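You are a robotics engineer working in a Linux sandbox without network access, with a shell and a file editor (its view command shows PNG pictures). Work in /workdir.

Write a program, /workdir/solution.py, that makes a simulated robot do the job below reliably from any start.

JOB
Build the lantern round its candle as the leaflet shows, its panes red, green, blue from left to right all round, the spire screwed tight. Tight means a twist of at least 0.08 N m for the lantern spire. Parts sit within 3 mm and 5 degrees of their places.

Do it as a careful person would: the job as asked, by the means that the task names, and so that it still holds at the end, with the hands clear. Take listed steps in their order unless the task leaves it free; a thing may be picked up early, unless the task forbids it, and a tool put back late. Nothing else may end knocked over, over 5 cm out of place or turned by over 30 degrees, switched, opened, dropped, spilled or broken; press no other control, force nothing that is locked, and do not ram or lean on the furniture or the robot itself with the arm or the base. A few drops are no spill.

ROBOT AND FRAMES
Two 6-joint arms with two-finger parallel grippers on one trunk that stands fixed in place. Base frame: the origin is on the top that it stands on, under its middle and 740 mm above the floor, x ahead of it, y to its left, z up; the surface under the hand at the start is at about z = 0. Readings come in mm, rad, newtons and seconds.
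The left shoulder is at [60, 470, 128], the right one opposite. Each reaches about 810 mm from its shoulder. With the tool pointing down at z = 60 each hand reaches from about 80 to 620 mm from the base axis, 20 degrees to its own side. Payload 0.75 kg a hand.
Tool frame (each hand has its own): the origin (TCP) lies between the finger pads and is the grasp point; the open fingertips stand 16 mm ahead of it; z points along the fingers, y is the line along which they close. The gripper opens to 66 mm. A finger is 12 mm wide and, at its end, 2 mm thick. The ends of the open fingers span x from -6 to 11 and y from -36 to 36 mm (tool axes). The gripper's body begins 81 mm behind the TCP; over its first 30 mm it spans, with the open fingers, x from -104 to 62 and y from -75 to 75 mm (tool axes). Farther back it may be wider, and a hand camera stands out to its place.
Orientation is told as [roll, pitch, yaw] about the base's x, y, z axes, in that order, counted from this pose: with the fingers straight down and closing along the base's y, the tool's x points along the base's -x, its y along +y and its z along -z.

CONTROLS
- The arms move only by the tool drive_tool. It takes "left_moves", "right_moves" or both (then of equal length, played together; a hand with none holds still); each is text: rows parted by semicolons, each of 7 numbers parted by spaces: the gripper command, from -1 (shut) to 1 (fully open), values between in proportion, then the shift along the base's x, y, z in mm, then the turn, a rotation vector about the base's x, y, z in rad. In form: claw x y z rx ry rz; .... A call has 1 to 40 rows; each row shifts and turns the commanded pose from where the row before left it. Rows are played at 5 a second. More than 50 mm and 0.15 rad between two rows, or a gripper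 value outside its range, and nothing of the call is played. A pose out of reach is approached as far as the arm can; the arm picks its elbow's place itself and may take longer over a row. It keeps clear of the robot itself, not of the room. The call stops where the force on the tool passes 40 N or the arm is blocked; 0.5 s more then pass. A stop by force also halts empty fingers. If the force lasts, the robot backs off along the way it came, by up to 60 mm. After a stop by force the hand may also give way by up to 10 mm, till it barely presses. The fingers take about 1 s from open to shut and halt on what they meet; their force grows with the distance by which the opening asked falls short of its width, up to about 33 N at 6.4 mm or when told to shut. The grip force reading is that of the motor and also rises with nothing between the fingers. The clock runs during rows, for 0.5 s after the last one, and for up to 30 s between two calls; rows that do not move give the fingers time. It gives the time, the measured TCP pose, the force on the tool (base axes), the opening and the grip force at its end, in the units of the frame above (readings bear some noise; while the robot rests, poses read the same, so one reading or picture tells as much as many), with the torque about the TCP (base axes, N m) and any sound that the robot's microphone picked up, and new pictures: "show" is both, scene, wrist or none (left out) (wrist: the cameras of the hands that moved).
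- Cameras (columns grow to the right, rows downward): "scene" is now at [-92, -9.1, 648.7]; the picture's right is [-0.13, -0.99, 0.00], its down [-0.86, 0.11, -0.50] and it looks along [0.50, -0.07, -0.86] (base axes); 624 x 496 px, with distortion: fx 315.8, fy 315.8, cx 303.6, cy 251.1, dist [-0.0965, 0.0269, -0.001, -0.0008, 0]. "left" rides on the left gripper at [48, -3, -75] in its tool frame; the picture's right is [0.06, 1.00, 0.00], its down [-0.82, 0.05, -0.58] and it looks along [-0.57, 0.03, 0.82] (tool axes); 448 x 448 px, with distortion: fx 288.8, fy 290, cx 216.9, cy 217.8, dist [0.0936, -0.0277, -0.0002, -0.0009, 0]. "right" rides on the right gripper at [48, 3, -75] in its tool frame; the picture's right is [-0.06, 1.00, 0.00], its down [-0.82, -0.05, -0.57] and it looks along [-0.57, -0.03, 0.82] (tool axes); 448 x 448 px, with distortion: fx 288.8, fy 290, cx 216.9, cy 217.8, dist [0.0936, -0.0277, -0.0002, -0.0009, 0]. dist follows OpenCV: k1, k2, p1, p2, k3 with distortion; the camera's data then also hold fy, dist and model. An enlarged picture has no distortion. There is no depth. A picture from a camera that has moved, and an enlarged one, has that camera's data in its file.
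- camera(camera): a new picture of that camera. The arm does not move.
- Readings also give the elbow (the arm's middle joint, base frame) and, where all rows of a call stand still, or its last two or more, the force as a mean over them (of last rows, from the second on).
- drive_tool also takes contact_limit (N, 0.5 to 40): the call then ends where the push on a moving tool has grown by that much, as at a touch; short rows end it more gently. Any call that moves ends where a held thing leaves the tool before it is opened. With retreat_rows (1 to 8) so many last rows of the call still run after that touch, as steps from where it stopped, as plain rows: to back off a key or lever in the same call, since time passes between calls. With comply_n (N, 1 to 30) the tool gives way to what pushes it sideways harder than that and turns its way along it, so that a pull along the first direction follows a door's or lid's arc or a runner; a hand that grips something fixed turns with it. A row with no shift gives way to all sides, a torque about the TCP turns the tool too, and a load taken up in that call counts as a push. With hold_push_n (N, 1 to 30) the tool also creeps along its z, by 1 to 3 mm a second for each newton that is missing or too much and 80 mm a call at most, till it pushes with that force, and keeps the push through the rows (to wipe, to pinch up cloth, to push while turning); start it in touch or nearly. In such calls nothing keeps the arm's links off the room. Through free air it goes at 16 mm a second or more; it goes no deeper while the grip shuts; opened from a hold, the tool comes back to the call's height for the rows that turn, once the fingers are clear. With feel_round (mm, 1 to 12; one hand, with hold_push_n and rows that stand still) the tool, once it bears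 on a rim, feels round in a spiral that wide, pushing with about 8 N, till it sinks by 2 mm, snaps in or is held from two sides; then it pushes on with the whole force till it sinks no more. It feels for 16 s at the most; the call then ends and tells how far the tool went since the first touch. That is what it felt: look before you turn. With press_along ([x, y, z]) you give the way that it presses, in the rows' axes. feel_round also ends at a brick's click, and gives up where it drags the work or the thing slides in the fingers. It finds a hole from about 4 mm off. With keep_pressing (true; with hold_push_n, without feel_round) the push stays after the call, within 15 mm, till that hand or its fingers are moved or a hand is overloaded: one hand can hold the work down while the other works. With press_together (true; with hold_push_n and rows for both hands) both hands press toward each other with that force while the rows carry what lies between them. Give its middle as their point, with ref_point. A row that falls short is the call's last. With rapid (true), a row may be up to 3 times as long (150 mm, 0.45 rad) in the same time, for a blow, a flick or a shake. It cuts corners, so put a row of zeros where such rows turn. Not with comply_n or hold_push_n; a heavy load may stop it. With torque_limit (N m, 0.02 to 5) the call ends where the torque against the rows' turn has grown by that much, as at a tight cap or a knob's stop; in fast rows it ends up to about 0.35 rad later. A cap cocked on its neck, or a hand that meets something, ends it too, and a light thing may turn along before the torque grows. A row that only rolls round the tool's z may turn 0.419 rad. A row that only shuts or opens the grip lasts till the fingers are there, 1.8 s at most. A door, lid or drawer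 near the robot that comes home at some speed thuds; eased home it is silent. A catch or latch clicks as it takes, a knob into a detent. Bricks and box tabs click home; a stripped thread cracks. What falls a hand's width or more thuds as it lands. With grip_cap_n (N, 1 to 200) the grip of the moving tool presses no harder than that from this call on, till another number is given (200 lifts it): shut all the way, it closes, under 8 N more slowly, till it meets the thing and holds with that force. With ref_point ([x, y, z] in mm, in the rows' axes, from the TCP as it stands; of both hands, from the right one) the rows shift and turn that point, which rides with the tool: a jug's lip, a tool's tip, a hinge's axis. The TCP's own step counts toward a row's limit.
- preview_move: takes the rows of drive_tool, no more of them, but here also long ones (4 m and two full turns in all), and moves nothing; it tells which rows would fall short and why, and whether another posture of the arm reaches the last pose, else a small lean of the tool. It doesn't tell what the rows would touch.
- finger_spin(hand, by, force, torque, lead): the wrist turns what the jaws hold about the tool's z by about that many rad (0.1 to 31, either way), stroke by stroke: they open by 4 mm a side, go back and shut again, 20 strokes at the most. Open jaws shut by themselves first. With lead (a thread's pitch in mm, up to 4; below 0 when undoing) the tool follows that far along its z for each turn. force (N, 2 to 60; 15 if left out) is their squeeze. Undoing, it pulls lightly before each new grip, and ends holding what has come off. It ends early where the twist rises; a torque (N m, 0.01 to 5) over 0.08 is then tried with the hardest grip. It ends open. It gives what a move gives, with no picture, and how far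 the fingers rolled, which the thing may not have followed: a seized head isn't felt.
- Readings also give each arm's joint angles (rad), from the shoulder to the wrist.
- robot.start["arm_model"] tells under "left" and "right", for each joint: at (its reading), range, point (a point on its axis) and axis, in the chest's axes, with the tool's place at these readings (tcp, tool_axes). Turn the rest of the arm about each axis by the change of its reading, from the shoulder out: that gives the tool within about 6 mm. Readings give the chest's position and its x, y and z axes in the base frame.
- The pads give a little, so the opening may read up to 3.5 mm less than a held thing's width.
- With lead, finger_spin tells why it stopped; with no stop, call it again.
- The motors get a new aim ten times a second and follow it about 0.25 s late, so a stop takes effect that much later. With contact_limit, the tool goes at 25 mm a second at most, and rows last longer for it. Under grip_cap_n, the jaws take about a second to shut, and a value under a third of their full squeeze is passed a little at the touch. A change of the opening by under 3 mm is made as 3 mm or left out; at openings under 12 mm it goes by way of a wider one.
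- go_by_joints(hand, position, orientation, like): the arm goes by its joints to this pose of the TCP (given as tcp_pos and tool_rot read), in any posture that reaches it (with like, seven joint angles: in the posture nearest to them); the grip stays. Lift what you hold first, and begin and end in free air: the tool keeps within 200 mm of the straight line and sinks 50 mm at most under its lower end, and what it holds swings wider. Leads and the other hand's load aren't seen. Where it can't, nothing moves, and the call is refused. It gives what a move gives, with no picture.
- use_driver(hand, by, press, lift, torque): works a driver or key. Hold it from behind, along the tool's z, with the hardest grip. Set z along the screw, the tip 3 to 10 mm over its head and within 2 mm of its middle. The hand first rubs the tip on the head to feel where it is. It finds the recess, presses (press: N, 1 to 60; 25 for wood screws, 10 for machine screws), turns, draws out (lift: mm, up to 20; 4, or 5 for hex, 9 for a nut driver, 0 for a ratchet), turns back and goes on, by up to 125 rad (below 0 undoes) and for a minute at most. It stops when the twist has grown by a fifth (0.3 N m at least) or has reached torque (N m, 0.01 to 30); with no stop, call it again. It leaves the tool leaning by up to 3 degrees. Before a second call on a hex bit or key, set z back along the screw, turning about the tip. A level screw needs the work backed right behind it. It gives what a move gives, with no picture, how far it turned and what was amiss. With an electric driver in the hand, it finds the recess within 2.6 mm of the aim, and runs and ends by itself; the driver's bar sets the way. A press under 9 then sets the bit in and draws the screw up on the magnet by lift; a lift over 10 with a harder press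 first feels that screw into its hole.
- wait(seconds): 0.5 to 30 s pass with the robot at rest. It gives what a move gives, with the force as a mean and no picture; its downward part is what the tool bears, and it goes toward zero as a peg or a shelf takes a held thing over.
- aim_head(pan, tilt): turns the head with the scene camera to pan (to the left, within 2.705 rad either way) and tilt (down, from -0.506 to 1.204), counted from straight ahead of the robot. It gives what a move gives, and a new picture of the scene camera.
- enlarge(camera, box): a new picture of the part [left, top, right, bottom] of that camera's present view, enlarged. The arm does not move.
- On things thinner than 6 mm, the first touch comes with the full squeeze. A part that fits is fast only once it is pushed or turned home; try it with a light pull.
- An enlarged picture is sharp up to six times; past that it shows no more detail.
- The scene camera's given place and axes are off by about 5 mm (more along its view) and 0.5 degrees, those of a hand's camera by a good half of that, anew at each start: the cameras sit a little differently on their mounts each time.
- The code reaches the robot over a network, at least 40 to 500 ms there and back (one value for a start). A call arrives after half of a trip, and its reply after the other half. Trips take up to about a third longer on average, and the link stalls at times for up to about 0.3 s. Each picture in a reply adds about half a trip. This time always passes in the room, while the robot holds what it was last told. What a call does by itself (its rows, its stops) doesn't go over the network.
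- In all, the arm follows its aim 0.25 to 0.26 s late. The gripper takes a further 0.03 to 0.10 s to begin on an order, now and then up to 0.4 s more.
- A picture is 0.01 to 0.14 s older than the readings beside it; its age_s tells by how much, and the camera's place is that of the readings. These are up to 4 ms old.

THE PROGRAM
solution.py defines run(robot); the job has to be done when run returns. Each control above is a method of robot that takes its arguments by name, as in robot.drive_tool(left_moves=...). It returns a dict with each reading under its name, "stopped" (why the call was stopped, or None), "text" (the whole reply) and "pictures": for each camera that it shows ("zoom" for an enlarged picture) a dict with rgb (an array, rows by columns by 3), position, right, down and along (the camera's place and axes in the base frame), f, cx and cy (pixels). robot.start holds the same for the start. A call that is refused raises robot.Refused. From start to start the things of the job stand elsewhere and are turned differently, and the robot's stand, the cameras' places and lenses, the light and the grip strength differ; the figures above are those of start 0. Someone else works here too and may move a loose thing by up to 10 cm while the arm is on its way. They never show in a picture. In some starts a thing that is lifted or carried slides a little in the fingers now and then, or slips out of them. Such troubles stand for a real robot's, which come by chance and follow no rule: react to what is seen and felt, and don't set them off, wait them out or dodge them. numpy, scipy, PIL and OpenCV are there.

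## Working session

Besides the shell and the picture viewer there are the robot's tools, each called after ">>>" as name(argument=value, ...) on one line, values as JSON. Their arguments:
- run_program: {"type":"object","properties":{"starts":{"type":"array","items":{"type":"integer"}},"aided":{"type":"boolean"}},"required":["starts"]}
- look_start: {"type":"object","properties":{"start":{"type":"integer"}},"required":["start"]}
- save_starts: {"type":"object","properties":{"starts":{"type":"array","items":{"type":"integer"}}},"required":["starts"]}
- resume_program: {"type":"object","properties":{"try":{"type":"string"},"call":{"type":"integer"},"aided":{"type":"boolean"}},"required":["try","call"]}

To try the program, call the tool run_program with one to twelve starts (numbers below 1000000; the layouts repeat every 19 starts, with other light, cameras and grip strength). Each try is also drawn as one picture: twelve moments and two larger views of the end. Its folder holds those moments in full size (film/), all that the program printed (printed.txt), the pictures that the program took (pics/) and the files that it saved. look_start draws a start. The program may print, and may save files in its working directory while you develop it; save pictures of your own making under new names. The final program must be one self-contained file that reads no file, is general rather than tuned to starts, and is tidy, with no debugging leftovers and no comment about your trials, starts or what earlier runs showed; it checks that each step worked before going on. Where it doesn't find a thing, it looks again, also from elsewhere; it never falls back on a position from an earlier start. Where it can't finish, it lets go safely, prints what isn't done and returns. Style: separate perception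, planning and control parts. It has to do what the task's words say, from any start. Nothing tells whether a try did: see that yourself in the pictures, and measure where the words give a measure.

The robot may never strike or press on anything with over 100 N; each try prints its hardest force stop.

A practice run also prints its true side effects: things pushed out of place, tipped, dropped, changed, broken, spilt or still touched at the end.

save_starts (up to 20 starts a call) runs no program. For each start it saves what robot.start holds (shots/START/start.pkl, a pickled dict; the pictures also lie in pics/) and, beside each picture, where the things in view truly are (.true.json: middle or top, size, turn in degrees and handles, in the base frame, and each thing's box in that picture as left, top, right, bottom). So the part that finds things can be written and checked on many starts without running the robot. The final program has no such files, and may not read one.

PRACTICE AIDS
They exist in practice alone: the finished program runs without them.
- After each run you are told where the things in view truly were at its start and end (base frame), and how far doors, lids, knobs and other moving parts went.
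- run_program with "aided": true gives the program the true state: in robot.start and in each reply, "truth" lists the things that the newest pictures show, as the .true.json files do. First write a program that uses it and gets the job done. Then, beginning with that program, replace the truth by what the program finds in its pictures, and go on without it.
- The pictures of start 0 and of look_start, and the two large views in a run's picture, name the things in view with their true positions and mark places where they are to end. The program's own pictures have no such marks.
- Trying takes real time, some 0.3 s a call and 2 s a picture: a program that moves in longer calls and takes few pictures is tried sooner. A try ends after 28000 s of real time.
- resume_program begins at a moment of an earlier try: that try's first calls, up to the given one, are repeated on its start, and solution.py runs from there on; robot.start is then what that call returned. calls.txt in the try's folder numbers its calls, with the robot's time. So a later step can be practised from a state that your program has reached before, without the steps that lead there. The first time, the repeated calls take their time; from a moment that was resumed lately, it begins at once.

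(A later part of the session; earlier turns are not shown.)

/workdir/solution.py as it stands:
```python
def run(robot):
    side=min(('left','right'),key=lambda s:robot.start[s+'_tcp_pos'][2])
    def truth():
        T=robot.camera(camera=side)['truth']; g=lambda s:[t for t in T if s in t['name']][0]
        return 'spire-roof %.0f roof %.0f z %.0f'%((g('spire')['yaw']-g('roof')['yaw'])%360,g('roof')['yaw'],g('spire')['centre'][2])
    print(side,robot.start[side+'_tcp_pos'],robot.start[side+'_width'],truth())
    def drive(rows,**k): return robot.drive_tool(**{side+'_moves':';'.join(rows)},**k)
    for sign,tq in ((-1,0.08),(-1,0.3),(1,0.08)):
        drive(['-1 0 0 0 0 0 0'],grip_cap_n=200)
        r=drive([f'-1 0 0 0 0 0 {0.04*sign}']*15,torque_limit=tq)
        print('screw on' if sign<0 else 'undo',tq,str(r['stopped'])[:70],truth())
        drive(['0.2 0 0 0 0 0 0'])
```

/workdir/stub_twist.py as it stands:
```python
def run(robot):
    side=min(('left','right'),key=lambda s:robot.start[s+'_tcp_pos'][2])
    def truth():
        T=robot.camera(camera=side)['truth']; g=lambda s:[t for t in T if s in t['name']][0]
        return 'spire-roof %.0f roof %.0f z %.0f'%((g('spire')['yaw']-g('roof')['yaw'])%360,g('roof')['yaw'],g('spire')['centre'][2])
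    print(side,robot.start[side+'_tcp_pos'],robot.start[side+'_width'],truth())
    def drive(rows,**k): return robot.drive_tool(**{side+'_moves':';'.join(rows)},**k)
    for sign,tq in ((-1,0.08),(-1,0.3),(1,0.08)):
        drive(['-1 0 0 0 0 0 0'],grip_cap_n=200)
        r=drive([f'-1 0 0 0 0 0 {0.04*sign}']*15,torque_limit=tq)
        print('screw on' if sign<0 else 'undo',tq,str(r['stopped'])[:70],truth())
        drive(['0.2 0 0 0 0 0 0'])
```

>>> resume_program(try="083_start1026", call=459, aided=true)

```text
start 1026: the program ran to its end; ended at 830 s after 13 calls; force stops 0; side effects: none; picture: runs/084_start1026/film.png
truly, at the start (base frame, mm): lantern foot middle [207.0, 67.0, 17.0], turned -107.0 degrees; candle stub middle [135.0, -138.0, 30.0], turned -128.0 degrees; lantern post middle [204.0, 327.0, 66.0], turned 15.0 degrees; lantern post middle [219.0, 269.0, 66.0], turned 15.0 degrees; lantern post middle [234.0, 211.0, 66.0], turned 15.0 degrees; lantern post middle [262.0, 343.0, 66.0], turned 15.0 degrees; lantern post middle [277.0, 285.0, 66.0], turned 15.0 degrees; lantern post middle [292.0, 227.0, 66.0], turned 15.0 degrees; red pane middle [219.0, -301.0, 57.0], turned -124.0 degrees; green pane middle [231.0, -408.0, 57.0], turned -124.0 degrees; blue pane middle [264.0, -233.0, 57.0], turned -124.0 degrees; red pane middle [322.0, -271.0, 57.0], turned -124.0 degrees; green pane middle [173.0, -369.0, 57.0], turned -124.0 degrees; blue pane middle [277.0, -340.0, 57.0], turned -124.0 degrees; lantern roof middle [499.0, -228.0, 40.0], turned 82.0 degrees; lantern spire middle [79.0, 208.0, 14.0], turned -166.0 degrees
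truly, at the end (base frame, mm): lantern foot middle [168.0, -12.0, 17.0], turned -116.0 degrees; lantern post middle [114.0, 14.0, 73.0], turned -85.0 degrees; lantern post middle [118.0, -46.0, 73.0], turned -25.0 degrees; lantern post middle [163.0, 47.0, 73.0], turned -25.0 degrees; lantern post middle [217.0, 22.0, 73.0], turned 35.0 degrees; lantern post middle [222.0, -38.0, 73.0], turned -145.0 degrees; red pane middle [116.0, -16.0, 80.0], turned -85.0 degrees; blue pane middle [138.0, 30.0, 80.0], turned -145.0 degrees; lantern roof middle [168.0, -12.0, 160.0], turned 128.0 degrees; lantern spire middle [168.0, -12.0, 212.0], turned 24.0 degrees; post block middle [247.0, 277.0, 13.0], turned -75.0 degrees; pane block middle [245.0, -319.0, 14.0], turned -124.0 degrees; leaflet middle [505.0, 167.0, 133.0], turned -84.0 degrees
right [163.4, -12.3, 212.0] 40.3 spire-roof 255 roof 121 z 212
screw on 0.08 stopped in row 5 (right hand): the torque grew by the amount asked; th spire-roof 255 roof 121 z 212
screw on 0.3 stopped in row 5 (right hand): the torque grew by the amount asked; th spire-roof 255 roof 119 z 213
undo 0.08 stopped in row 7 (right hand): the torque grew by the amount asked; th spire-roof 256 roof 129 z 213
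```

>>> resume_program(try="083_start1020", call=475, aided=true)

```text
start 1020: the program ran to its end; ended at 915 s after 13 calls; force stops 0; side effects: none; picture: runs/085_start1020/film.png
truly, at the start (base frame, mm): lantern foot middle [348.0, 86.0, 17.0], turned -11.0 degrees; candle stub middle [293.0, -136.0, 30.0], turned 27.0 degrees; lantern post middle [348.0, 358.0, 66.0], turned 20.0 degrees; lantern post middle [368.0, 302.0, 66.0], turned 20.0 degrees; lantern post middle [388.0, 245.0, 66.0], turned 20.0 degrees; lantern post middle [405.0, 378.0, 66.0], turned 20.0 degrees; lantern post middle [425.0, 322.0, 66.0], turned 20.0 degrees; lantern post middle [445.0, 265.0, 66.0], turned 20.0 degrees; red pane middle [128.0, -215.0, 57.0], turned -107.0 degrees; green pane middle [171.0, -314.0, 57.0], turned -107.0 degrees; blue pane middle [152.0, -137.0, 57.0], turned -107.0 degrees; red pane middle [219.0, -157.0, 57.0], turned -107.0 degrees; green pane middle [104.0, -294.0, 57.0], turned -107.0 degrees; blue pane middle [195.0, -236.0, 57.0], turned -107.0 degrees; lantern roof middle [446.0, -282.0, 40.0], turned -1.0 degrees; lantern spire middle [198.0, 142.0, 14.0], turned 145.0 degrees
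truly, at the end (base frame, mm): lantern foot middle [224.0, -5.0, 17.0], turned -28.0 degrees; lantern post middle [164.0, -8.0, 73.0], turned -57.0 degrees; lantern post middle [196.0, -58.0, 73.0], turned -117.0 degrees; lantern post middle [256.0, -56.0, 73.0], turned -56.0 degrees; lantern post middle [192.0, 45.0, 73.0], turned -118.0 degrees; lantern post middle [251.0, 47.0, 73.0], turned -58.0 degrees; lantern post middle [283.0, -3.0, 73.0], turned 123.0 degrees; red pane middle [180.0, -33.0, 80.0], turned -57.0 degrees; blue pane middle [178.0, 18.0, 80.0], turned -118.0 degrees; lantern roof middle [224.0, -6.0, 160.0], turned -31.0 degrees; lantern spire middle [224.0, -6.0, 212.0], turned 154.0 degrees; pane block middle [162.0, -225.0, 14.0], turned -107.0 degrees; post block middle [397.0, 312.0, 13.0], turned -70.0 degrees; leaflet middle [601.0, 107.0, 133.0], turned -88.0 degrees
right [220.7, -4.6, 213.0] 39.4 spire-roof 184 roof -29 z 212
screw on 0.08 stopped in row 3 (right hand): the torque grew by the amount asked; th spire-roof 184 roof -31 z 212
screw on 0.3 stopped in row 4 (right hand): the torque grew by the amount asked; th spire-roof 184 roof -32 z 212
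undo 0.08 stopped in row 3 (right hand): the torque grew by the amount asked; th spire-roof 185 roof -31 z 212
```

>>> resume_program(try="083_start1023", call=447, aided=true)

```text
start 1023: the program ran to its end; ended at 953 s after 13 calls; force stops 0; side effects: none; picture: runs/086_start1023/film.png
truly, at the start (base frame, mm): lantern foot middle [325.0, 91.0, 17.0], turned -123.0 degrees; candle stub middle [164.0, 47.0, 30.0], turned 72.0 degrees; lantern post middle [324.0, 424.0, 66.0], turned 32.0 degrees; lantern post middle [356.0, 373.0, 66.0], turned 32.0 degrees; lantern post middle [387.0, 322.0, 66.0], turned 32.0 degrees; lantern post middle [375.0, 456.0, 66.0], turned 32.0 degrees; lantern post middle [406.0, 405.0, 66.0], turned 32.0 degrees; lantern post middle [438.0, 354.0, 66.0], turned 32.0 degrees; red pane middle [224.0, -267.0, 57.0], turned -61.0 degrees; green pane middle [324.0, -305.0, 57.0], turned -61.0 degrees; blue pane middle [184.0, -195.0, 57.0], turned -61.0 degrees; red pane middle [246.0, -162.0, 57.0], turned -61.0 degrees; green pane middle [263.0, -339.0, 57.0], turned -61.0 degrees; blue pane middle [285.0, -234.0, 57.0], turned -61.0 degrees; lantern roof middle [513.0, -175.0, 40.0], turned -62.0 degrees; lantern spire middle [123.0, 246.0, 14.0], turned 41.0 degrees
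truly, at the end (base frame, mm): lantern foot middle [194.0, -19.0, 17.0], turned -112.0 degrees; lantern post middle [240.0, 18.0, 73.0], turned 39.0 degrees; lantern post middle [249.0, -41.0, 73.0], turned -141.0 degrees; lantern post middle [202.0, -77.0, 73.0], turned -81.0 degrees; lantern post middle [185.0, 40.0, 73.0], turned -21.0 degrees; lantern post middle [138.0, 3.0, 73.0], turned 39.0 degrees; lantern post middle [147.0, -56.0, 73.0], turned -141.0 degrees; red pane middle [143.0, -26.0, 80.0], turned -81.0 degrees; blue pane middle [161.0, 21.0, 80.0], turned 39.0 degrees; lantern roof middle [194.0, -19.0, 160.0], turned -48.0 degrees; lantern spire middle [194.0, -19.0, 212.0], turned 164.0 degrees; pane block middle [249.0, -253.0, 14.0], turned -62.0 degrees; post block middle [381.0, 389.0, 13.0], turned -58.0 degrees
right [187.2, -12.4, 213.0] 39.8 spire-roof 213 roof -54 z 212
screw on 0.08 stopped in row 3 (right hand): the torque grew by the amount asked; th spire-roof 213 roof -56 z 212
screw on 0.3 stopped in row 4 (right hand): the torque grew by the amount asked; th spire-roof 213 roof -57 z 213
undo 0.08 stopped in row 6 (right hand): the torque grew by the amount asked; th spire-roof 212 roof -47 z 213
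```

```bash
cd /workdir && cp sol_082.py solution.py && cmp solution.py runs/083_start1020/solution.py && echo same
```

```text
same
```

>>> run_program(starts=[1029,1030,1031,1032,1033,1034,1035,1036,1037])

```text
start 1029: the program ran to its end; ended at 950 s after 510 calls; force stops 0; side effects: none; picture: runs/087_start1029/film.png
truly, at the start (base frame, mm): lantern foot middle [221.0, 96.0, 17.0], turned -167.0 degrees; candle stub middle [207.0, 435.0, 30.0], turned -115.0 degrees; lantern post middle [305.0, 379.0, 66.0], turned 19.0 degrees; lantern post middle [325.0, 323.0, 66.0], turned 19.0 degrees; lantern post middle [344.0, 266.0, 66.0], turned 19.0 degrees; lantern post middle [362.0, 399.0, 66.0], turned 19.0 degrees; lantern post middle [381.0, 342.0, 66.0], turned 19.0 degrees; lantern post middle [401.0, 285.0, 66.0], turned 19.0 degrees; red pane middle [180.0, -262.0, 57.0], turned -92.0 degrees; green pane middle [247.0, -346.0, 57.0], turned -92.0 degrees; blue pane middle [183.0, -180.0, 57.0], turned -92.0 degrees; red pane middle [253.0, -182.0, 57.0], turned -92.0 degrees; green pane middle [177.0, -344.0, 57.0], turned -92.0 degrees; blue pane middle [250.0, -264.0, 57.0], turned -92.0 degrees; lantern roof middle [397.0, -127.0, 40.0], turned 174.0 degrees; lantern spire middle [49.0, 143.0, 14.0], turned -161.0 degrees
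truly, at the end (base frame, mm): lantern foot middle [165.0, -16.0, 17.0], turned -177.0 degrees; lantern post middle [111.0, 12.0, 73.0], turned -88.0 degrees; lantern post middle [218.0, -43.0, 73.0], turned -147.0 degrees; lantern post middle [168.0, -75.0, 73.0], turned -87.0 degrees; lantern post middle [162.0, 44.0, 73.0], turned -27.0 degrees; lantern post middle [214.0, 16.0, 73.0], turned 33.0 degrees; lantern post middle [115.0, -48.0, 73.0], turned -147.0 degrees; blue pane middle [193.0, -59.0, 80.0], turned -148.0 degrees; red pane middle [113.0, -18.0, 80.0], turned -86.0 degrees; green pane middle [141.0, -62.0, 80.0], turned -27.0 degrees; lantern roof middle [164.0, -14.0, 160.0], turned -178.0 degrees; lantern spire middle [164.0, -14.0, 212.0], turned 123.0 degrees; post block middle [353.0, 332.0, 13.0], turned -72.0 degrees; pane block middle [212.0, -263.0, 14.0], turned -93.0 degrees; leaflet middle [555.0, 242.0, 133.0], turned -88.0 degrees
Trouble: the foot is not where it was.
Trouble: the pane has not gone home.
The lantern is built.

start 1030: the program ran to its end; ended at 985 s after 446 calls; force stops 0; side effects: none; picture: runs/087_start1030/film.png
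truly, at the start (base frame, mm): lantern foot middle [254.0, 28.0, 17.0], turned 121.0 degrees; candle stub middle [360.0, -170.0, 30.0], turned 95.0 degrees; lantern post middle [352.0, 318.0, 66.0], turned 4.0 degrees; lantern post middle [357.0, 258.0, 66.0], turned 4.0 degrees; lantern post middle [361.0, 198.0, 66.0], turned 4.0 degrees; lantern post middle [412.0, 322.0, 66.0], turned 4.0 degrees; lantern post middle [417.0, 262.0, 66.0], turned 4.0 degrees; lantern post middle [421.0, 202.0, 66.0], turned 4.0 degrees; red pane middle [240.0, -334.0, 57.0], turned -98.0 degrees; green pane middle [298.0, -425.0, 57.0], turned -98.0 degrees; blue pane middle [251.0, -253.0, 57.0], turned -98.0 degrees; red pane middle [320.0, -262.0, 57.0], turned -98.0 degrees; green pane middle [228.0, -415.0, 57.0], turned -98.0 degrees; blue pane middle [309.0, -344.0, 57.0], turned -98.0 degrees; lantern roof middle [560.0, -300.0, 40.0], turned 70.0 degrees; lantern spire middle [126.0, 197.0, 14.0], turned -169.0 degrees
truly, at the end (base frame, mm): lantern foot middle [191.0, -18.0, 17.0], turned 131.0 degrees; lantern post middle [134.0, 2.0, 73.0], turned -79.0 degrees; lantern post middle [146.0, -57.0, 73.0], turned -19.0 degrees; lantern post middle [202.0, -76.0, 73.0], turned -79.0 degrees; lantern post middle [179.0, 41.0, 73.0], turned -20.0 degrees; lantern post middle [247.0, -37.0, 73.0], turned -140.0 degrees; blue pane middle [225.0, -57.0, 80.0], turned 41.0 degrees; red pane middle [140.0, -27.0, 80.0], turned -79.0 degrees; green pane middle [174.0, -66.0, 80.0], turned -19.0 degrees; blue pane middle [157.0, 21.0, 80.0], turned 41.0 degrees; lantern roof middle [191.0, -17.0, 160.0], turned 128.0 degrees; lantern spire middle [191.0, -17.0, 212.0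], turned 157.0 degrees; pane block middle [271.0, -338.0, 14.0], turned -98.0 degrees; post block middle [387.0, 260.0, 13.0], turned -86.0 degrees
The lantern is built.

start 1031: the program ran to its end; ended at 884 s after 503 calls; force stops 0; side effects: none; picture: runs/087_start1031/film.png
truly, at the start (base frame, mm): lantern foot middle [272.0, 50.0, 17.0], turned 9.0 degrees; candle stub middle [402.0, -4.0, 30.0], turned -45.0 degrees; lantern post middle [296.0, 358.0, 66.0], turned 6.0 degrees; lantern post middle [303.0, 299.0, 66.0], turned 6.0 degrees; lantern post middle [310.0, 239.0, 66.0], turned 6.0 degrees; lantern post middle [356.0, 365.0, 66.0], turned 6.0 degrees; lantern post middle [363.0, 305.0, 66.0], turned 6.0 degrees; lantern post middle [369.0, 246.0, 66.0], turned 6.0 degrees; red pane middle [146.0, -227.0, 57.0], turned -61.0 degrees; green pane middle [247.0, -266.0, 57.0], turned -61.0 degrees; blue pane middle [106.0, -156.0, 57.0], turned -61.0 degrees; red pane middle [168.0, -122.0, 57.0], turned -61.0 degrees; green pane middle [185.0, -299.0, 57.0], turned -61.0 degrees; blue pane middle [207.0, -194.0, 57.0], turned -61.0 degrees; lantern roof middle [479.0, -217.0, 40.0], turned 101.0 degrees; lantern spire middle [138.0, 255.0, 14.0], turned -141.0 degrees
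truly, at the end (base frame, mm): lantern foot middle [256.0, -29.0, 17.0], turned 24.0 degrees; lantern post middle [291.0, 19.0, 73.0], turned 53.0 degrees; lantern post middle [315.0, -35.0, 73.0], turned -126.0 degrees; lantern post middle [280.0, -84.0, 73.0], turned -67.0 degrees; lantern post middle [232.0, 26.0, 73.0], turned -127.0 degrees; lantern post middle [196.0, -22.0, 73.0], turned -67.0 degrees; lantern post middle [221.0, -77.0, 73.0], turned -126.0 degrees; green pane middle [250.0, -80.0, 80.0], turned -7.0 degrees; red pane middle [208.0, -49.0, 80.0], turned -66.0 degrees; blue pane middle [214.0, 1.0, 80.0], turned -127.0 degrees; lantern roof middle [255.0, -30.0, 160.0], turned 143.0 degrees; lantern spire middle [255.0, -30.0, 212.0], turned 77.0 degrees; post block middle [333.0, 302.0, 13.0], turned -84.0 degrees; pane block middle [176.0, -211.0, 14.0], turned -62.0 degrees; leaflet middle [552.0, 248.0, 133.0], turned -88.0 degrees
The lantern is built.

start 1032: the program ran to its end; ended at 899 s after 472 calls; force stops 0; side effects: none; picture: runs/087_start1032/film.png
truly, at the start (base frame, mm): lantern foot middle [207.0, -76.0, 17.0], turned 126.0 degrees; candle stub middle [352.0, 80.0, 30.0], turned 99.0 degrees; lantern post middle [373.0, 332.0, 66.0], turned -2.0 degrees; lantern post middle [371.0, 272.0, 66.0], turned -2.0 degrees; lantern post middle [368.0, 212.0, 66.0], turned -2.0 degrees; lantern post middle [433.0, 329.0, 66.0], turned -2.0 degrees; lantern post middle [431.0, 269.0, 66.0], turned -2.0 degrees; lantern post middle [428.0, 209.0, 66.0], turned -2.0 degrees; red pane middle [203.0, -390.0, 57.0], turned -59.0 degrees; green pane middle [306.0, -424.0, 57.0], turned -59.0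 degrees; blue pane middle [161.0, -320.0, 57.0], turned -59.0 degrees; red pane middle [221.0, -284.0, 57.0], turned -59.0 degrees; green pane middle [246.0, -460.0, 57.0], turned -59.0 degrees; blue pane middle [263.0, -354.0, 57.0], turned -59.0 degrees; lantern roof middle [504.0, -290.0, 40.0], turned 87.0 degrees; lantern spire middle [273.0, 218.0, 14.0], turned -57.0 degrees
truly, at the end (base frame, mm): lantern foot middle [179.0, -26.0, 17.0], turned 117.0 degrees; candle stub middle [179.0, -26.0, 46.0], turned 65.0 degrees; lantern post middle [128.0, 6.0, 73.0], turned 27.0 degrees; lantern post middle [125.0, -53.0, 73.0], turned -34.0 degrees; lantern post middle [176.0, -86.0, 73.0], turned -93.0 degrees; lantern post middle [182.0, 34.0, 73.0], turned -33.0 degrees; lantern post middle [229.0, -58.0, 73.0], turned -153.0 degrees; green pane middle [150.0, -69.0, 80.0], turned -32.0 degrees; blue pane middle [202.0, -72.0, 80.0], turned 27.0 degrees; red pane middle [127.0, -23.0, 80.0], turned -93.0 degrees; lantern roof middle [178.0, -26.0, 160.0], turned 119.0 degrees; lantern spire middle [178.0, -26.0, 212.0], turned 146.0 degrees; pane block middle [231.0, -374.0, 14.0], turned -59.0 degrees; post block middle [400.0, 271.0, 13.0], turned -92.0 degrees
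The lantern is built.

start 1033: the program ran to its end; ended at 902 s after 476 calls; force stops 0; side effects: none; picture: runs/087_start1033/film.png
truly, at the start (base frame, mm): lantern foot middle [296.0, -1.0, 17.0], turned -69.0 degrees; candle stub middle [201.0, 381.0, 30.0], turned -44.0 degrees; lantern post middle [369.0, 387.0, 66.0], turned -3.0 degrees; lantern post middle [366.0, 328.0, 66.0], turned -3.0 degrees; lantern post middle [363.0, 268.0, 66.0], turned -3.0 degrees; lantern post middle [429.0, 384.0, 66.0], turned -3.0 degrees; lantern post middle [426.0, 324.0, 66.0], turned -3.0 degrees; lantern post middle [423.0, 264.0, 66.0], turned -3.0 degrees; red pane middle [196.0, -252.0, 57.0], turned -107.0 degrees; green pane middle [239.0, -351.0, 57.0], turned -107.0 degrees; blue pane middle [220.0, -174.0, 57.0], turned -107.0 degrees; red pane middle [287.0, -194.0, 57.0], turned -107.0 degrees; green pane middle [172.0, -331.0, 57.0], turned -107.0 degrees; blue pane middle [263.0, -273.0, 57.0], turned -107.0 degrees; lantern roof middle [531.0, -223.0, 40.0], turned -114.0 degrees; lantern spire middle [298.0, 150.0, 14.0], turned -109.0 degrees
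truly, at the end (base frame, mm): lantern foot middle [191.0, -27.0, 17.0], turned -80.0 degrees; lantern post middle [250.0, -16.0, 73.0], turned -111.0 degrees; lantern post middle [230.0, -73.0, 73.0], turned -171.0 degrees; lantern post middle [152.0, 19.0, 73.0], turned 10.0 degrees; lantern post middle [132.0, -37.0, 73.0], turned -170.0 degrees; lantern post middle [170.0, -83.0, 73.0], turned 9.0 degrees; red pane middle [151.0, -60.0, 80.0], turned -50.0 degrees; green pane middle [200.0, -78.0, 80.0], turned -171.0 degrees; blue pane middle [142.0, -9.0, 80.0], turned -110.0 degrees; lantern roof middle [191.0, -27.0, 160.0], turned -81.0 degrees; lantern spire middle [191.0, -27.0, 212.0], turned 156.0 degrees; post block middle [396.0, 326.0, 13.0], turned -93.0 degrees; pane block middle [226.0, -262.0, 14.0], turned -107.0 degrees; leaflet middle [586.0, 240.0, 133.0], turned -92.0 degrees
The lantern is built.

start 1034: the program ran to its end; ended at 819 s after 468 calls; force stops 0; side effects: none; picture: runs/087_start1034/film.png
truly, at the start (base frame, mm): lantern foot middle [229.0, -106.0, 17.0], turned 112.0 degrees; candle stub middle [209.0, 39.0, 30.0], turned 158.0 degrees; lantern post middle [283.0, 164.0, 66.0], turned 35.0 degrees; lantern post middle [317.0, 115.0, 66.0], turned 35.0 degrees; lantern post middle [352.0, 67.0, 66.0], turned 35.0 degrees; lantern post middle [331.0, 199.0, 66.0], turned 35.0 degrees; lantern post middle [366.0, 150.0, 66.0], turned 35.0 degrees; lantern post middle [401.0, 101.0, 66.0], turned 35.0 degrees; red pane middle [211.0, -432.0, 57.0], turned -72.0 degrees; green pane middle [302.0, -489.0, 57.0], turned -72.0 degrees; blue pane middle [186.0, -354.0, 57.0], turned -72.0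 degrees; red pane middle [252.0, -333.0, 57.0], turned -72.0 degrees; green pane middle [235.0, -510.0, 57.0], turned -72.0 degrees; blue pane middle [277.0, -411.0, 57.0], turned -72.0 degrees; lantern roof middle [504.0, -310.0, 40.0], turned 40.0 degrees; lantern spire middle [163.0, 88.0, 14.0], turned 93.0 degrees
truly, at the end (base frame, mm): lantern foot middle [183.0, -28.0, 17.0], turned 121.0 degrees; lantern post middle [132.0, -58.0, 73.0], turned 91.0 degrees; lantern post middle [235.0, -57.0, 73.0], turned -149.0 degrees; lantern post middle [184.0, -87.0, 73.0], turned 31.0 degrees; lantern post middle [182.0, 32.0, 73.0], turned 90.0 degrees; lantern post middle [130.0, 1.0, 73.0], turned 30.0 degrees; green pane middle [209.0, -72.0, 80.0], turned 31.0 degrees; red pane middle [158.0, -72.0, 80.0], turned -29.0 degrees; green pane middle [157.0, 17.0, 80.0], turned 30.0 degrees; blue pane middle [131.0, -28.0, 80.0], turned -89.0 degrees; lantern roof middle [183.0, -27.0, 160.0], turned 58.0 degrees; lantern spire middle [183.0, -27.0, 212.0], turned 57.0 degrees; pane block middle [241.0, -423.0, 14.0], turned -73.0 degrees
The lantern is built.

start 1035: the program ran to its end; ended at 941 s after 511 calls; force stops 0; side effects: none; picture: runs/087_start1035/film.png
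truly, at the start (base frame, mm): lantern foot middle [322.0, 57.0, 17.0], turned -174.0 degrees; candle stub middle [89.0, 75.0, 30.0], turned -100.0 degrees; lantern post middle [192.0, 336.0, 66.0], turned 31.0 degrees; lantern post middle [222.0, 285.0, 66.0], turned 31.0 degrees; lantern post middle [253.0, 233.0, 66.0], turned 31.0 degrees; lantern post middle [244.0, 367.0, 66.0], turned 31.0 degrees; lantern post middle [274.0, 315.0, 66.0], turned 31.0 degrees; lantern post middle [305.0, 264.0, 66.0], turned 31.0 degrees; red pane middle [188.0, -206.0, 57.0], turned -89.0 degrees; green pane middle [260.0, -287.0, 57.0], turned -89.0 degrees; blue pane middle [186.0, -124.0, 57.0], turned -89.0 degrees; red pane middle [256.0, -123.0, 57.0], turned -89.0 degrees; green pane middle [190.0, -288.0, 57.0], turned -89.0 degrees; blue pane middle [258.0, -205.0, 57.0], turned -89.0 degrees; lantern roof middle [411.0, -207.0, 40.0], turned 68.0 degrees; lantern spire middle [97.0, 268.0, 14.0], turned 161.0 degrees
truly, at the end (base frame, mm): lantern foot middle [166.0, 31.0, 17.0], turned 168.0 degrees; lantern post middle [122.0, 71.0, 73.0], turned 18.0 degrees; lantern post middle [153.0, -27.0, 73.0], turned -102.0 degrees; lantern post middle [178.0, 90.0, 73.0], turned -42.0 degrees; lantern post middle [223.0, 49.0, 73.0], turned -103.0 degrees; lantern post middle [108.0, 13.0, 73.0], turned -42.0 degrees; green pane middle [131.0, -7.0, 80.0], turned -42.0 degrees; red pane middle [115.0, 42.0, 80.0], turned -103.0 degrees; green pane middle [201.0, 69.0, 80.0], turned 138.0 degrees; blue pane middle [150.0, 80.0, 80.0], turned 17.0 degrees; lantern roof middle [167.0, 31.0, 160.0], turned 47.0 degrees; lantern spire middle [167.0, 31.0, 212.0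], turned -14.0 degrees; post block middle [248.0, 300.0, 13.0], turned -59.0 degrees; pane block middle [221.0, -206.0, 14.0], turned -89.0 degrees
Trouble: the roof is not where it was.
The lantern is built.

start 1036: the program ran to its end; ended at 947 s after 486 calls; force stops 0; side effects: none; picture: runs/087_start1036/film.png
truly, at the start (base frame, mm): lantern foot middle [319.0, 73.0, 17.0], turned -167.0 degrees; candle stub middle [133.0, 41.0, 30.0], turned -108.0 degrees; lantern post middle [342.0, 390.0, 66.0], turned -3.0 degrees; lantern post middle [339.0, 330.0, 66.0], turned -3.0 degrees; lantern post middle [336.0, 270.0, 66.0], turned -3.0 degrees; lantern post middle [402.0, 387.0, 66.0], turned -3.0 degrees; lantern post middle [399.0, 327.0, 66.0], turned -3.0 degrees; lantern post middle [396.0, 267.0, 66.0], turned -3.0 degrees; red pane middle [219.0, -202.0, 57.0], turned -98.0 degrees; green pane middle [277.0, -293.0, 57.0], turned -98.0 degrees; blue pane middle [231.0, -121.0, 57.0], turned -98.0 degrees; red pane middle [300.0, -131.0, 57.0], turned -98.0 degrees; green pane middle [208.0, -283.0, 57.0], turned -98.0 degrees; blue pane middle [289.0, -212.0, 57.0], turned -98.0 degrees; lantern roof middle [453.0, -244.0, 40.0], turned -129.0 degrees; lantern spire middle [247.0, 439.0, 14.0], turned 148.0 degrees
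truly, at the end (base frame, mm): lantern foot middle [174.0, 18.0, 17.0], turned 178.0 degrees; lantern post middle [124.0, 50.0, 73.0], turned -93.0 degrees; lantern post middle [122.0, -9.0, 73.0], turned -153.0 degrees; lantern post middle [172.0, -41.0, 73.0], turned -93.0 degrees; lantern post middle [177.0, 78.0, 73.0], turned -33.0 degrees; lantern post middle [228.0, 46.0, 73.0], turned -93.0 degrees; lantern post middle [225.0, -14.0, 73.0], turned -33.0 degrees; green pane middle [203.0, 62.0, 80.0], turned -33.0 degrees; red pane middle [123.0, 21.0, 80.0], turned -93.0 degrees; green pane middle [146.0, -25.0, 80.0], turned -33.0 degrees; blue pane middle [151.0, 64.0, 80.0], turned 27.0 degrees; lantern roof middle [175.0, 19.0, 160.0], turned -124.0 degrees; lantern spire middle [175.0, 19.0, 212.0], turned 117.0 degrees; post block middle [369.0, 329.0, 13.0], turned -93.0 degrees; pane block middle [254.0, -207.0, 14.0], turned -99.0 degrees
The lantern is built.

start 1037: the program ran to its end; ended at 1022 s after 507 calls; force stops 0; side effects: none; picture: runs/087_start1037/film.png
truly, at the start (base frame, mm): lantern foot middle [195.0, -107.0, 17.0], turned -5.0 degrees; candle stub middle [348.0, 356.0, 30.0], turned -104.0 degrees; lantern post middle [348.0, 149.0, 66.0], turned 6.0 degrees; lantern post middle [353.0, 89.0, 66.0], turned 6.0 degrees; lantern post middle [359.0, 29.0, 66.0], turned 6.0 degrees; lantern post middle [407.0, 155.0, 66.0], turned 6.0 degrees; lantern post middle [413.0, 95.0, 66.0], turned 6.0 degrees; lantern post middle [419.0, 35.0, 66.0], turned 6.0 degrees; red pane middle [297.0, -398.0, 57.0], turned -88.0 degrees; green pane middle [370.0, -477.0, 57.0], turned -88.0 degrees;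 blue pane middle [294.0, -316.0, 57.0], turned -88.0 degrees; red pane middle [364.0, -313.0, 57.0], turned -88.0 degrees; green pane middle [300.0, -479.0, 57.0], turned -88.0 degrees; blue pane middle [367.0, -395.0, 57.0], turned -88.0 degrees; lantern roof middle [522.0, -295.0, 40.0], turned -152.0 degrees; lantern spire middle [193.0, 103.0, 14.0], turned -53.0 degrees
truly, at the end (base frame, mm): lantern foot middle [201.0, -31.0, 17.0], turned -5.0 degrees; candle stub middle [200.0, -31.0, 46.0], turned -78.0 degrees; lantern post middle [250.0, -66.0, 73.0], turned -156.0 degrees; lantern post middle [195.0, -91.0, 73.0], turned -96.0 degrees; lantern post middle [206.0, 28.0, 73.0], turned -36.0 degrees; lantern post middle [152.0, 4.0, 73.0], turned -96.0 degrees; lantern post middle [146.0, -56.0, 73.0], turned -36.0 degrees; green pane middle [222.0, -79.0, 80.0], turned 24.0 degrees; red pane middle [170.0, -73.0, 80.0], turned -35.0 degrees; blue pane middle [149.0, -26.0, 80.0], turned -95.0 degrees; lantern roof middle [200.0, -31.0, 160.0], turned -126.0 degrees; lantern spire middle [200.0, -31.0, 212.0], turned -7.0 degrees; pane block middle [328.0, -397.0, 14.0], turned -88.0 degrees
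Trouble: the foot is not where it was.
The lantern is built.
```

View /workdir/runs/087_start1029/film.png

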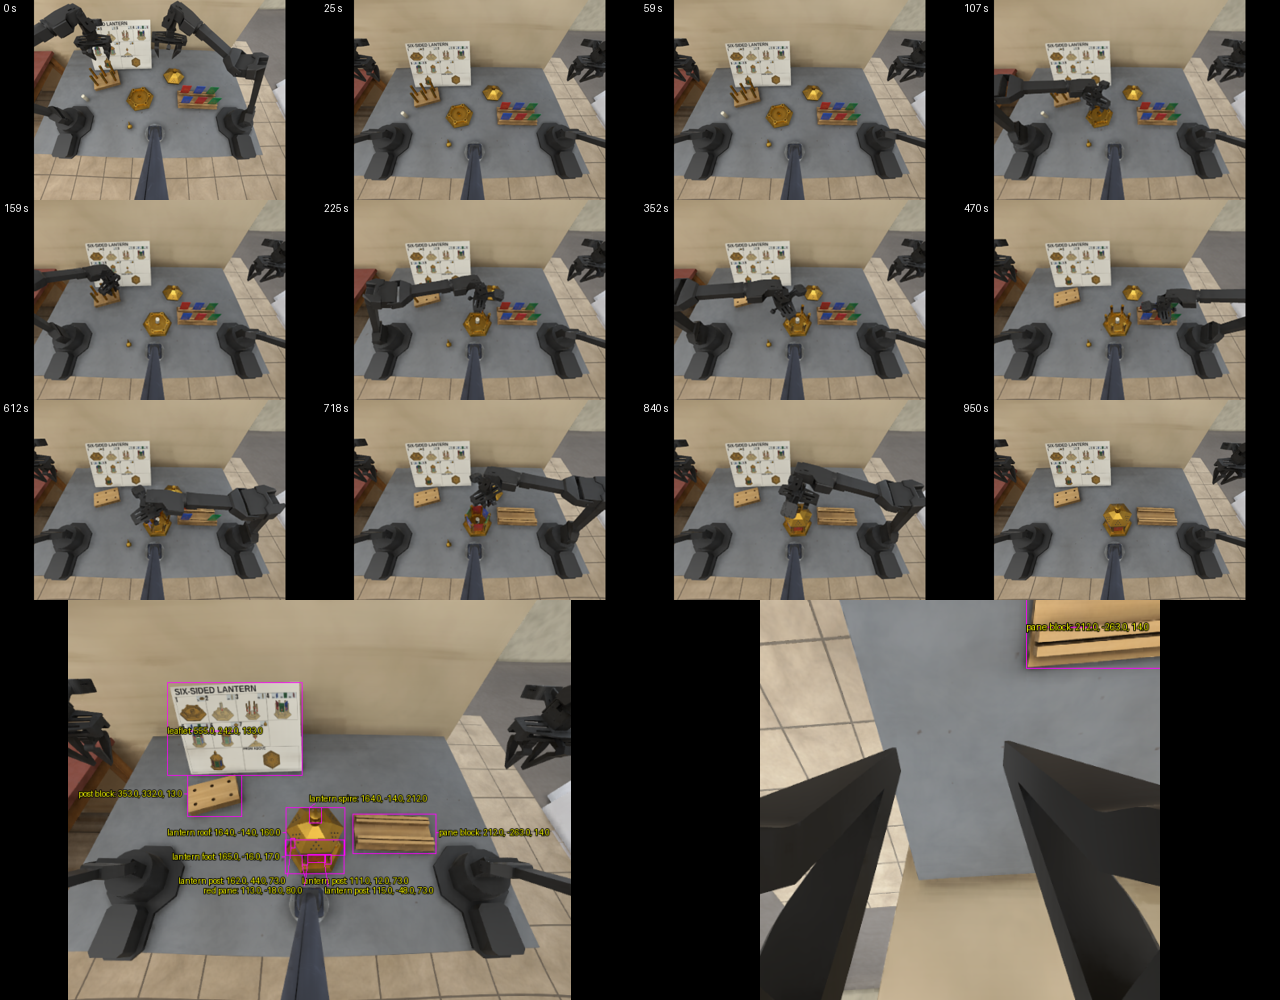

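```bash
cd /workdir
cat mo.py; ls runs/087_start1029/pics | wc -l; ls runs/087_start1029/pics | grep png | tr '\n' ' ' | cut -c1-3000; tail -2 runs/087_start1029/calls.txt
```

```text
"""dev: mosaic of a run's pictures: mo.py RUN n..."""
import sys,glob,cv2,numpy as np
d='runs/'+sys.argv[1]+'/pics/'; ims=[]
S=int(sys.argv[2])
for n in sys.argv[3:]:
    f=glob.glob(d+'%03d_*.png'%int(n))[0]; im=cv2.imread(f); k=S/max(im.shape[:2]); im=cv2.resize(im,None,fx=k,fy=k,interpolation=cv2.INTER_AREA)
    c=np.zeros((S,S,3),np.uint8); c[:im.shape[0],:im.shape[1]]=im[:S,:S]; cv2.putText(c,n,(4,16),0,0.55,(0,255,255),1); ims.append(c)
W=max(1,1300//S)
while len(ims)%W and len(ims)>W: ims.append(np.zeros((S,S,3),np.uint8))
cv2.imwrite('view/a.png',np.vstack([np.hstack(ims[i:i+W]) for i in range(0,len(ims),W)]))
306
000_left.png 000_right.png 000_scene.png 007_scene.png 008_zoom.png 009_scene.png 010_zoom.png 012_zoom.png 013_scene.png 014_zoom.png 015_scene.png 016_zoom.png 018_scene.png 019_zoom.png 020_scene.png 021_zoom.png 023_scene.png 024_zoom.png 030_zoom.png 031_zoom.png 032_zoom.png 036_zoom.png 040_zoom.png 044_zoom.png 048_zoom.png 055_zoom.png 059_zoom.png 066_zoom.png 067_zoom.png 072_zoom.png 077_zoom.png 080_zoom.png 088_zoom.png 089_zoom.png 090_zoom.png 097_zoom.png 098_zoom.png 104_zoom.png 108_zoom.png 112_zoom.png 119_zoom.png 120_zoom.png 125_zoom.png 129_zoom.png 133_zoom.png 140_zoom.png 141_zoom.png 147_zoom.png 152_zoom.png 155_zoom.png 162_zoom.png 163_zoom.png 167_zoom.png 172_zoom.png 175_zoom.png 182_zoom.png 183_zoom.png 187_zoom.png 192_zoom.png 195_zoom.png 202_zoom.png 203_zoom.png 209_zoom.png 213_zoom.png 220_zoom.png 221_zoom.png 222_zoom.png 225_zoom.png 229_zoom.png 232_zoom.png 238_scene.png 239_zoom.png 243_zoom.png 244_zoom.png 245_zoom.png 248_zoom.png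 252_zoom.png 255_zoom.png 258_zoom.png 265_zoom.png 266_zoom.png 270_zoom.png 277_zoom.png 289_zoom.png 290_zoom.png 294_zoom.png 300_zoom.png 303_zoom.png 310_zoom.png 311_zoom.png 315_zoom.png 322_zoom.png 325_zoom.png 331_zoom.png 332_zoom.png 336_zoom.png 343_zoom.png 346_zoom.png 352_zoom.png 353_zoom.png 357_zoom.png 364_zoom.png 367_zoom.png 373_zoom.png 374_zoom.png 379_zoom.png 386_zoom.png 389_zoom.png 395_zoom.png 396_zoom.png 400_zoom.png 407_zoom.png 410_zoom.png 416_zoom.png 420_zoom.png 424_zoom.png 430_zoom.png 436_zoom.png 440_zoom.png 446_zoom.png 449_zoom.png 455_zoom.png 456_zoom.png 459_zoom.png 464_zoom.png 469_zoom.png 470_zoom.png 475_zoom.png 477_zoom.png 482_zoom.png 483_zoom.png 488_zoom.png 489_zoom.png 494_zoom.png 495_zoom.png 501_zoom.png 502_zoom.png 507_zoom.png 508_zoom.png 514_zoom.png 515_zoom.png 521_zoom.png 522_zoom.png 528_zoom.png 529_zoom.png 536_zoom.png 537_zoom.png 541_zoom.png 542_zoom.png 545_zoom.png 549_zoom.png 556_zoom.png 557_zoom.png 
509 945.5 s go_by_joints
510 949.6 s drive_tool
```

```bash
cd /workdir && python mo.py 087_start1029 320 266 277 289 290 300 322 343 364 386 407 424 557
```

```text
(no output)
```

View /workdir/view/a.png

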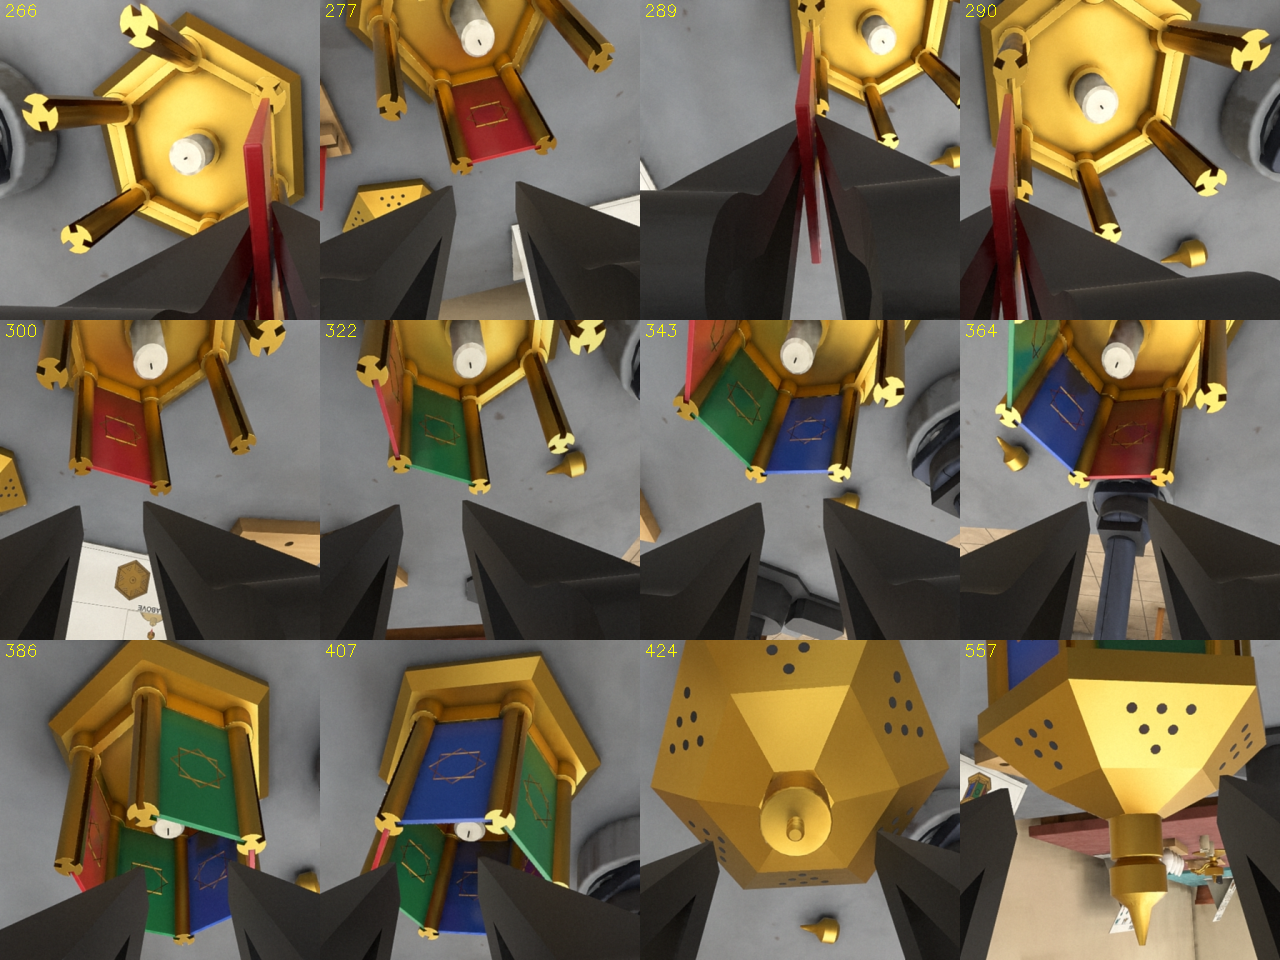

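```bash
cd /workdir && python mo.py 087_start1029 640 277 300; sed -n '/^def find_in_slot/,/^def /p' src/f_survey.py src/e_world.py src/d_fit.py | head -60
```

```text
def find_in_slot(view, world, pane, fingers):
    """How a pane that has gone down in its grooves, or stuck on the way, stands in its holder; or None."""
    base, kept = pane.holder, pane.holder.local
    base.local = find_near(view, world, base, fingers, 12, 0, LEANING).pose
    screens = world.screens(pane) + fingers
    best, best_score = None, 0.45
    for height, turned, reach, prior in [(0, 0, 2.5, NEAR_BY), *((height, 10, 8, LEANING) for height in (9, 20, 35))]:
        found = best_fit(view, pane.shape, variants(pane, shift(z=height) @ pane.pose, turned), reach, prior, screens)
        share = colour_shares(view, pane, found.pose, screens, [pane.colour])[0]
        score = found.support * min(1, share / 0.85) ** 2 if height else (found.support + 0.12) * min(1, share / 0.5)
        show(view, pane.shape, found, f"face {height} {score:.2f} {share:.2f}", pane.pose)  # dev
        if score > best_score:
            best, best_score = inverse(base.pose) @ found.pose, score
        if best_score > 0.95:
            break
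    base.local = kept
    return best


def sort_panes(view, world):
```

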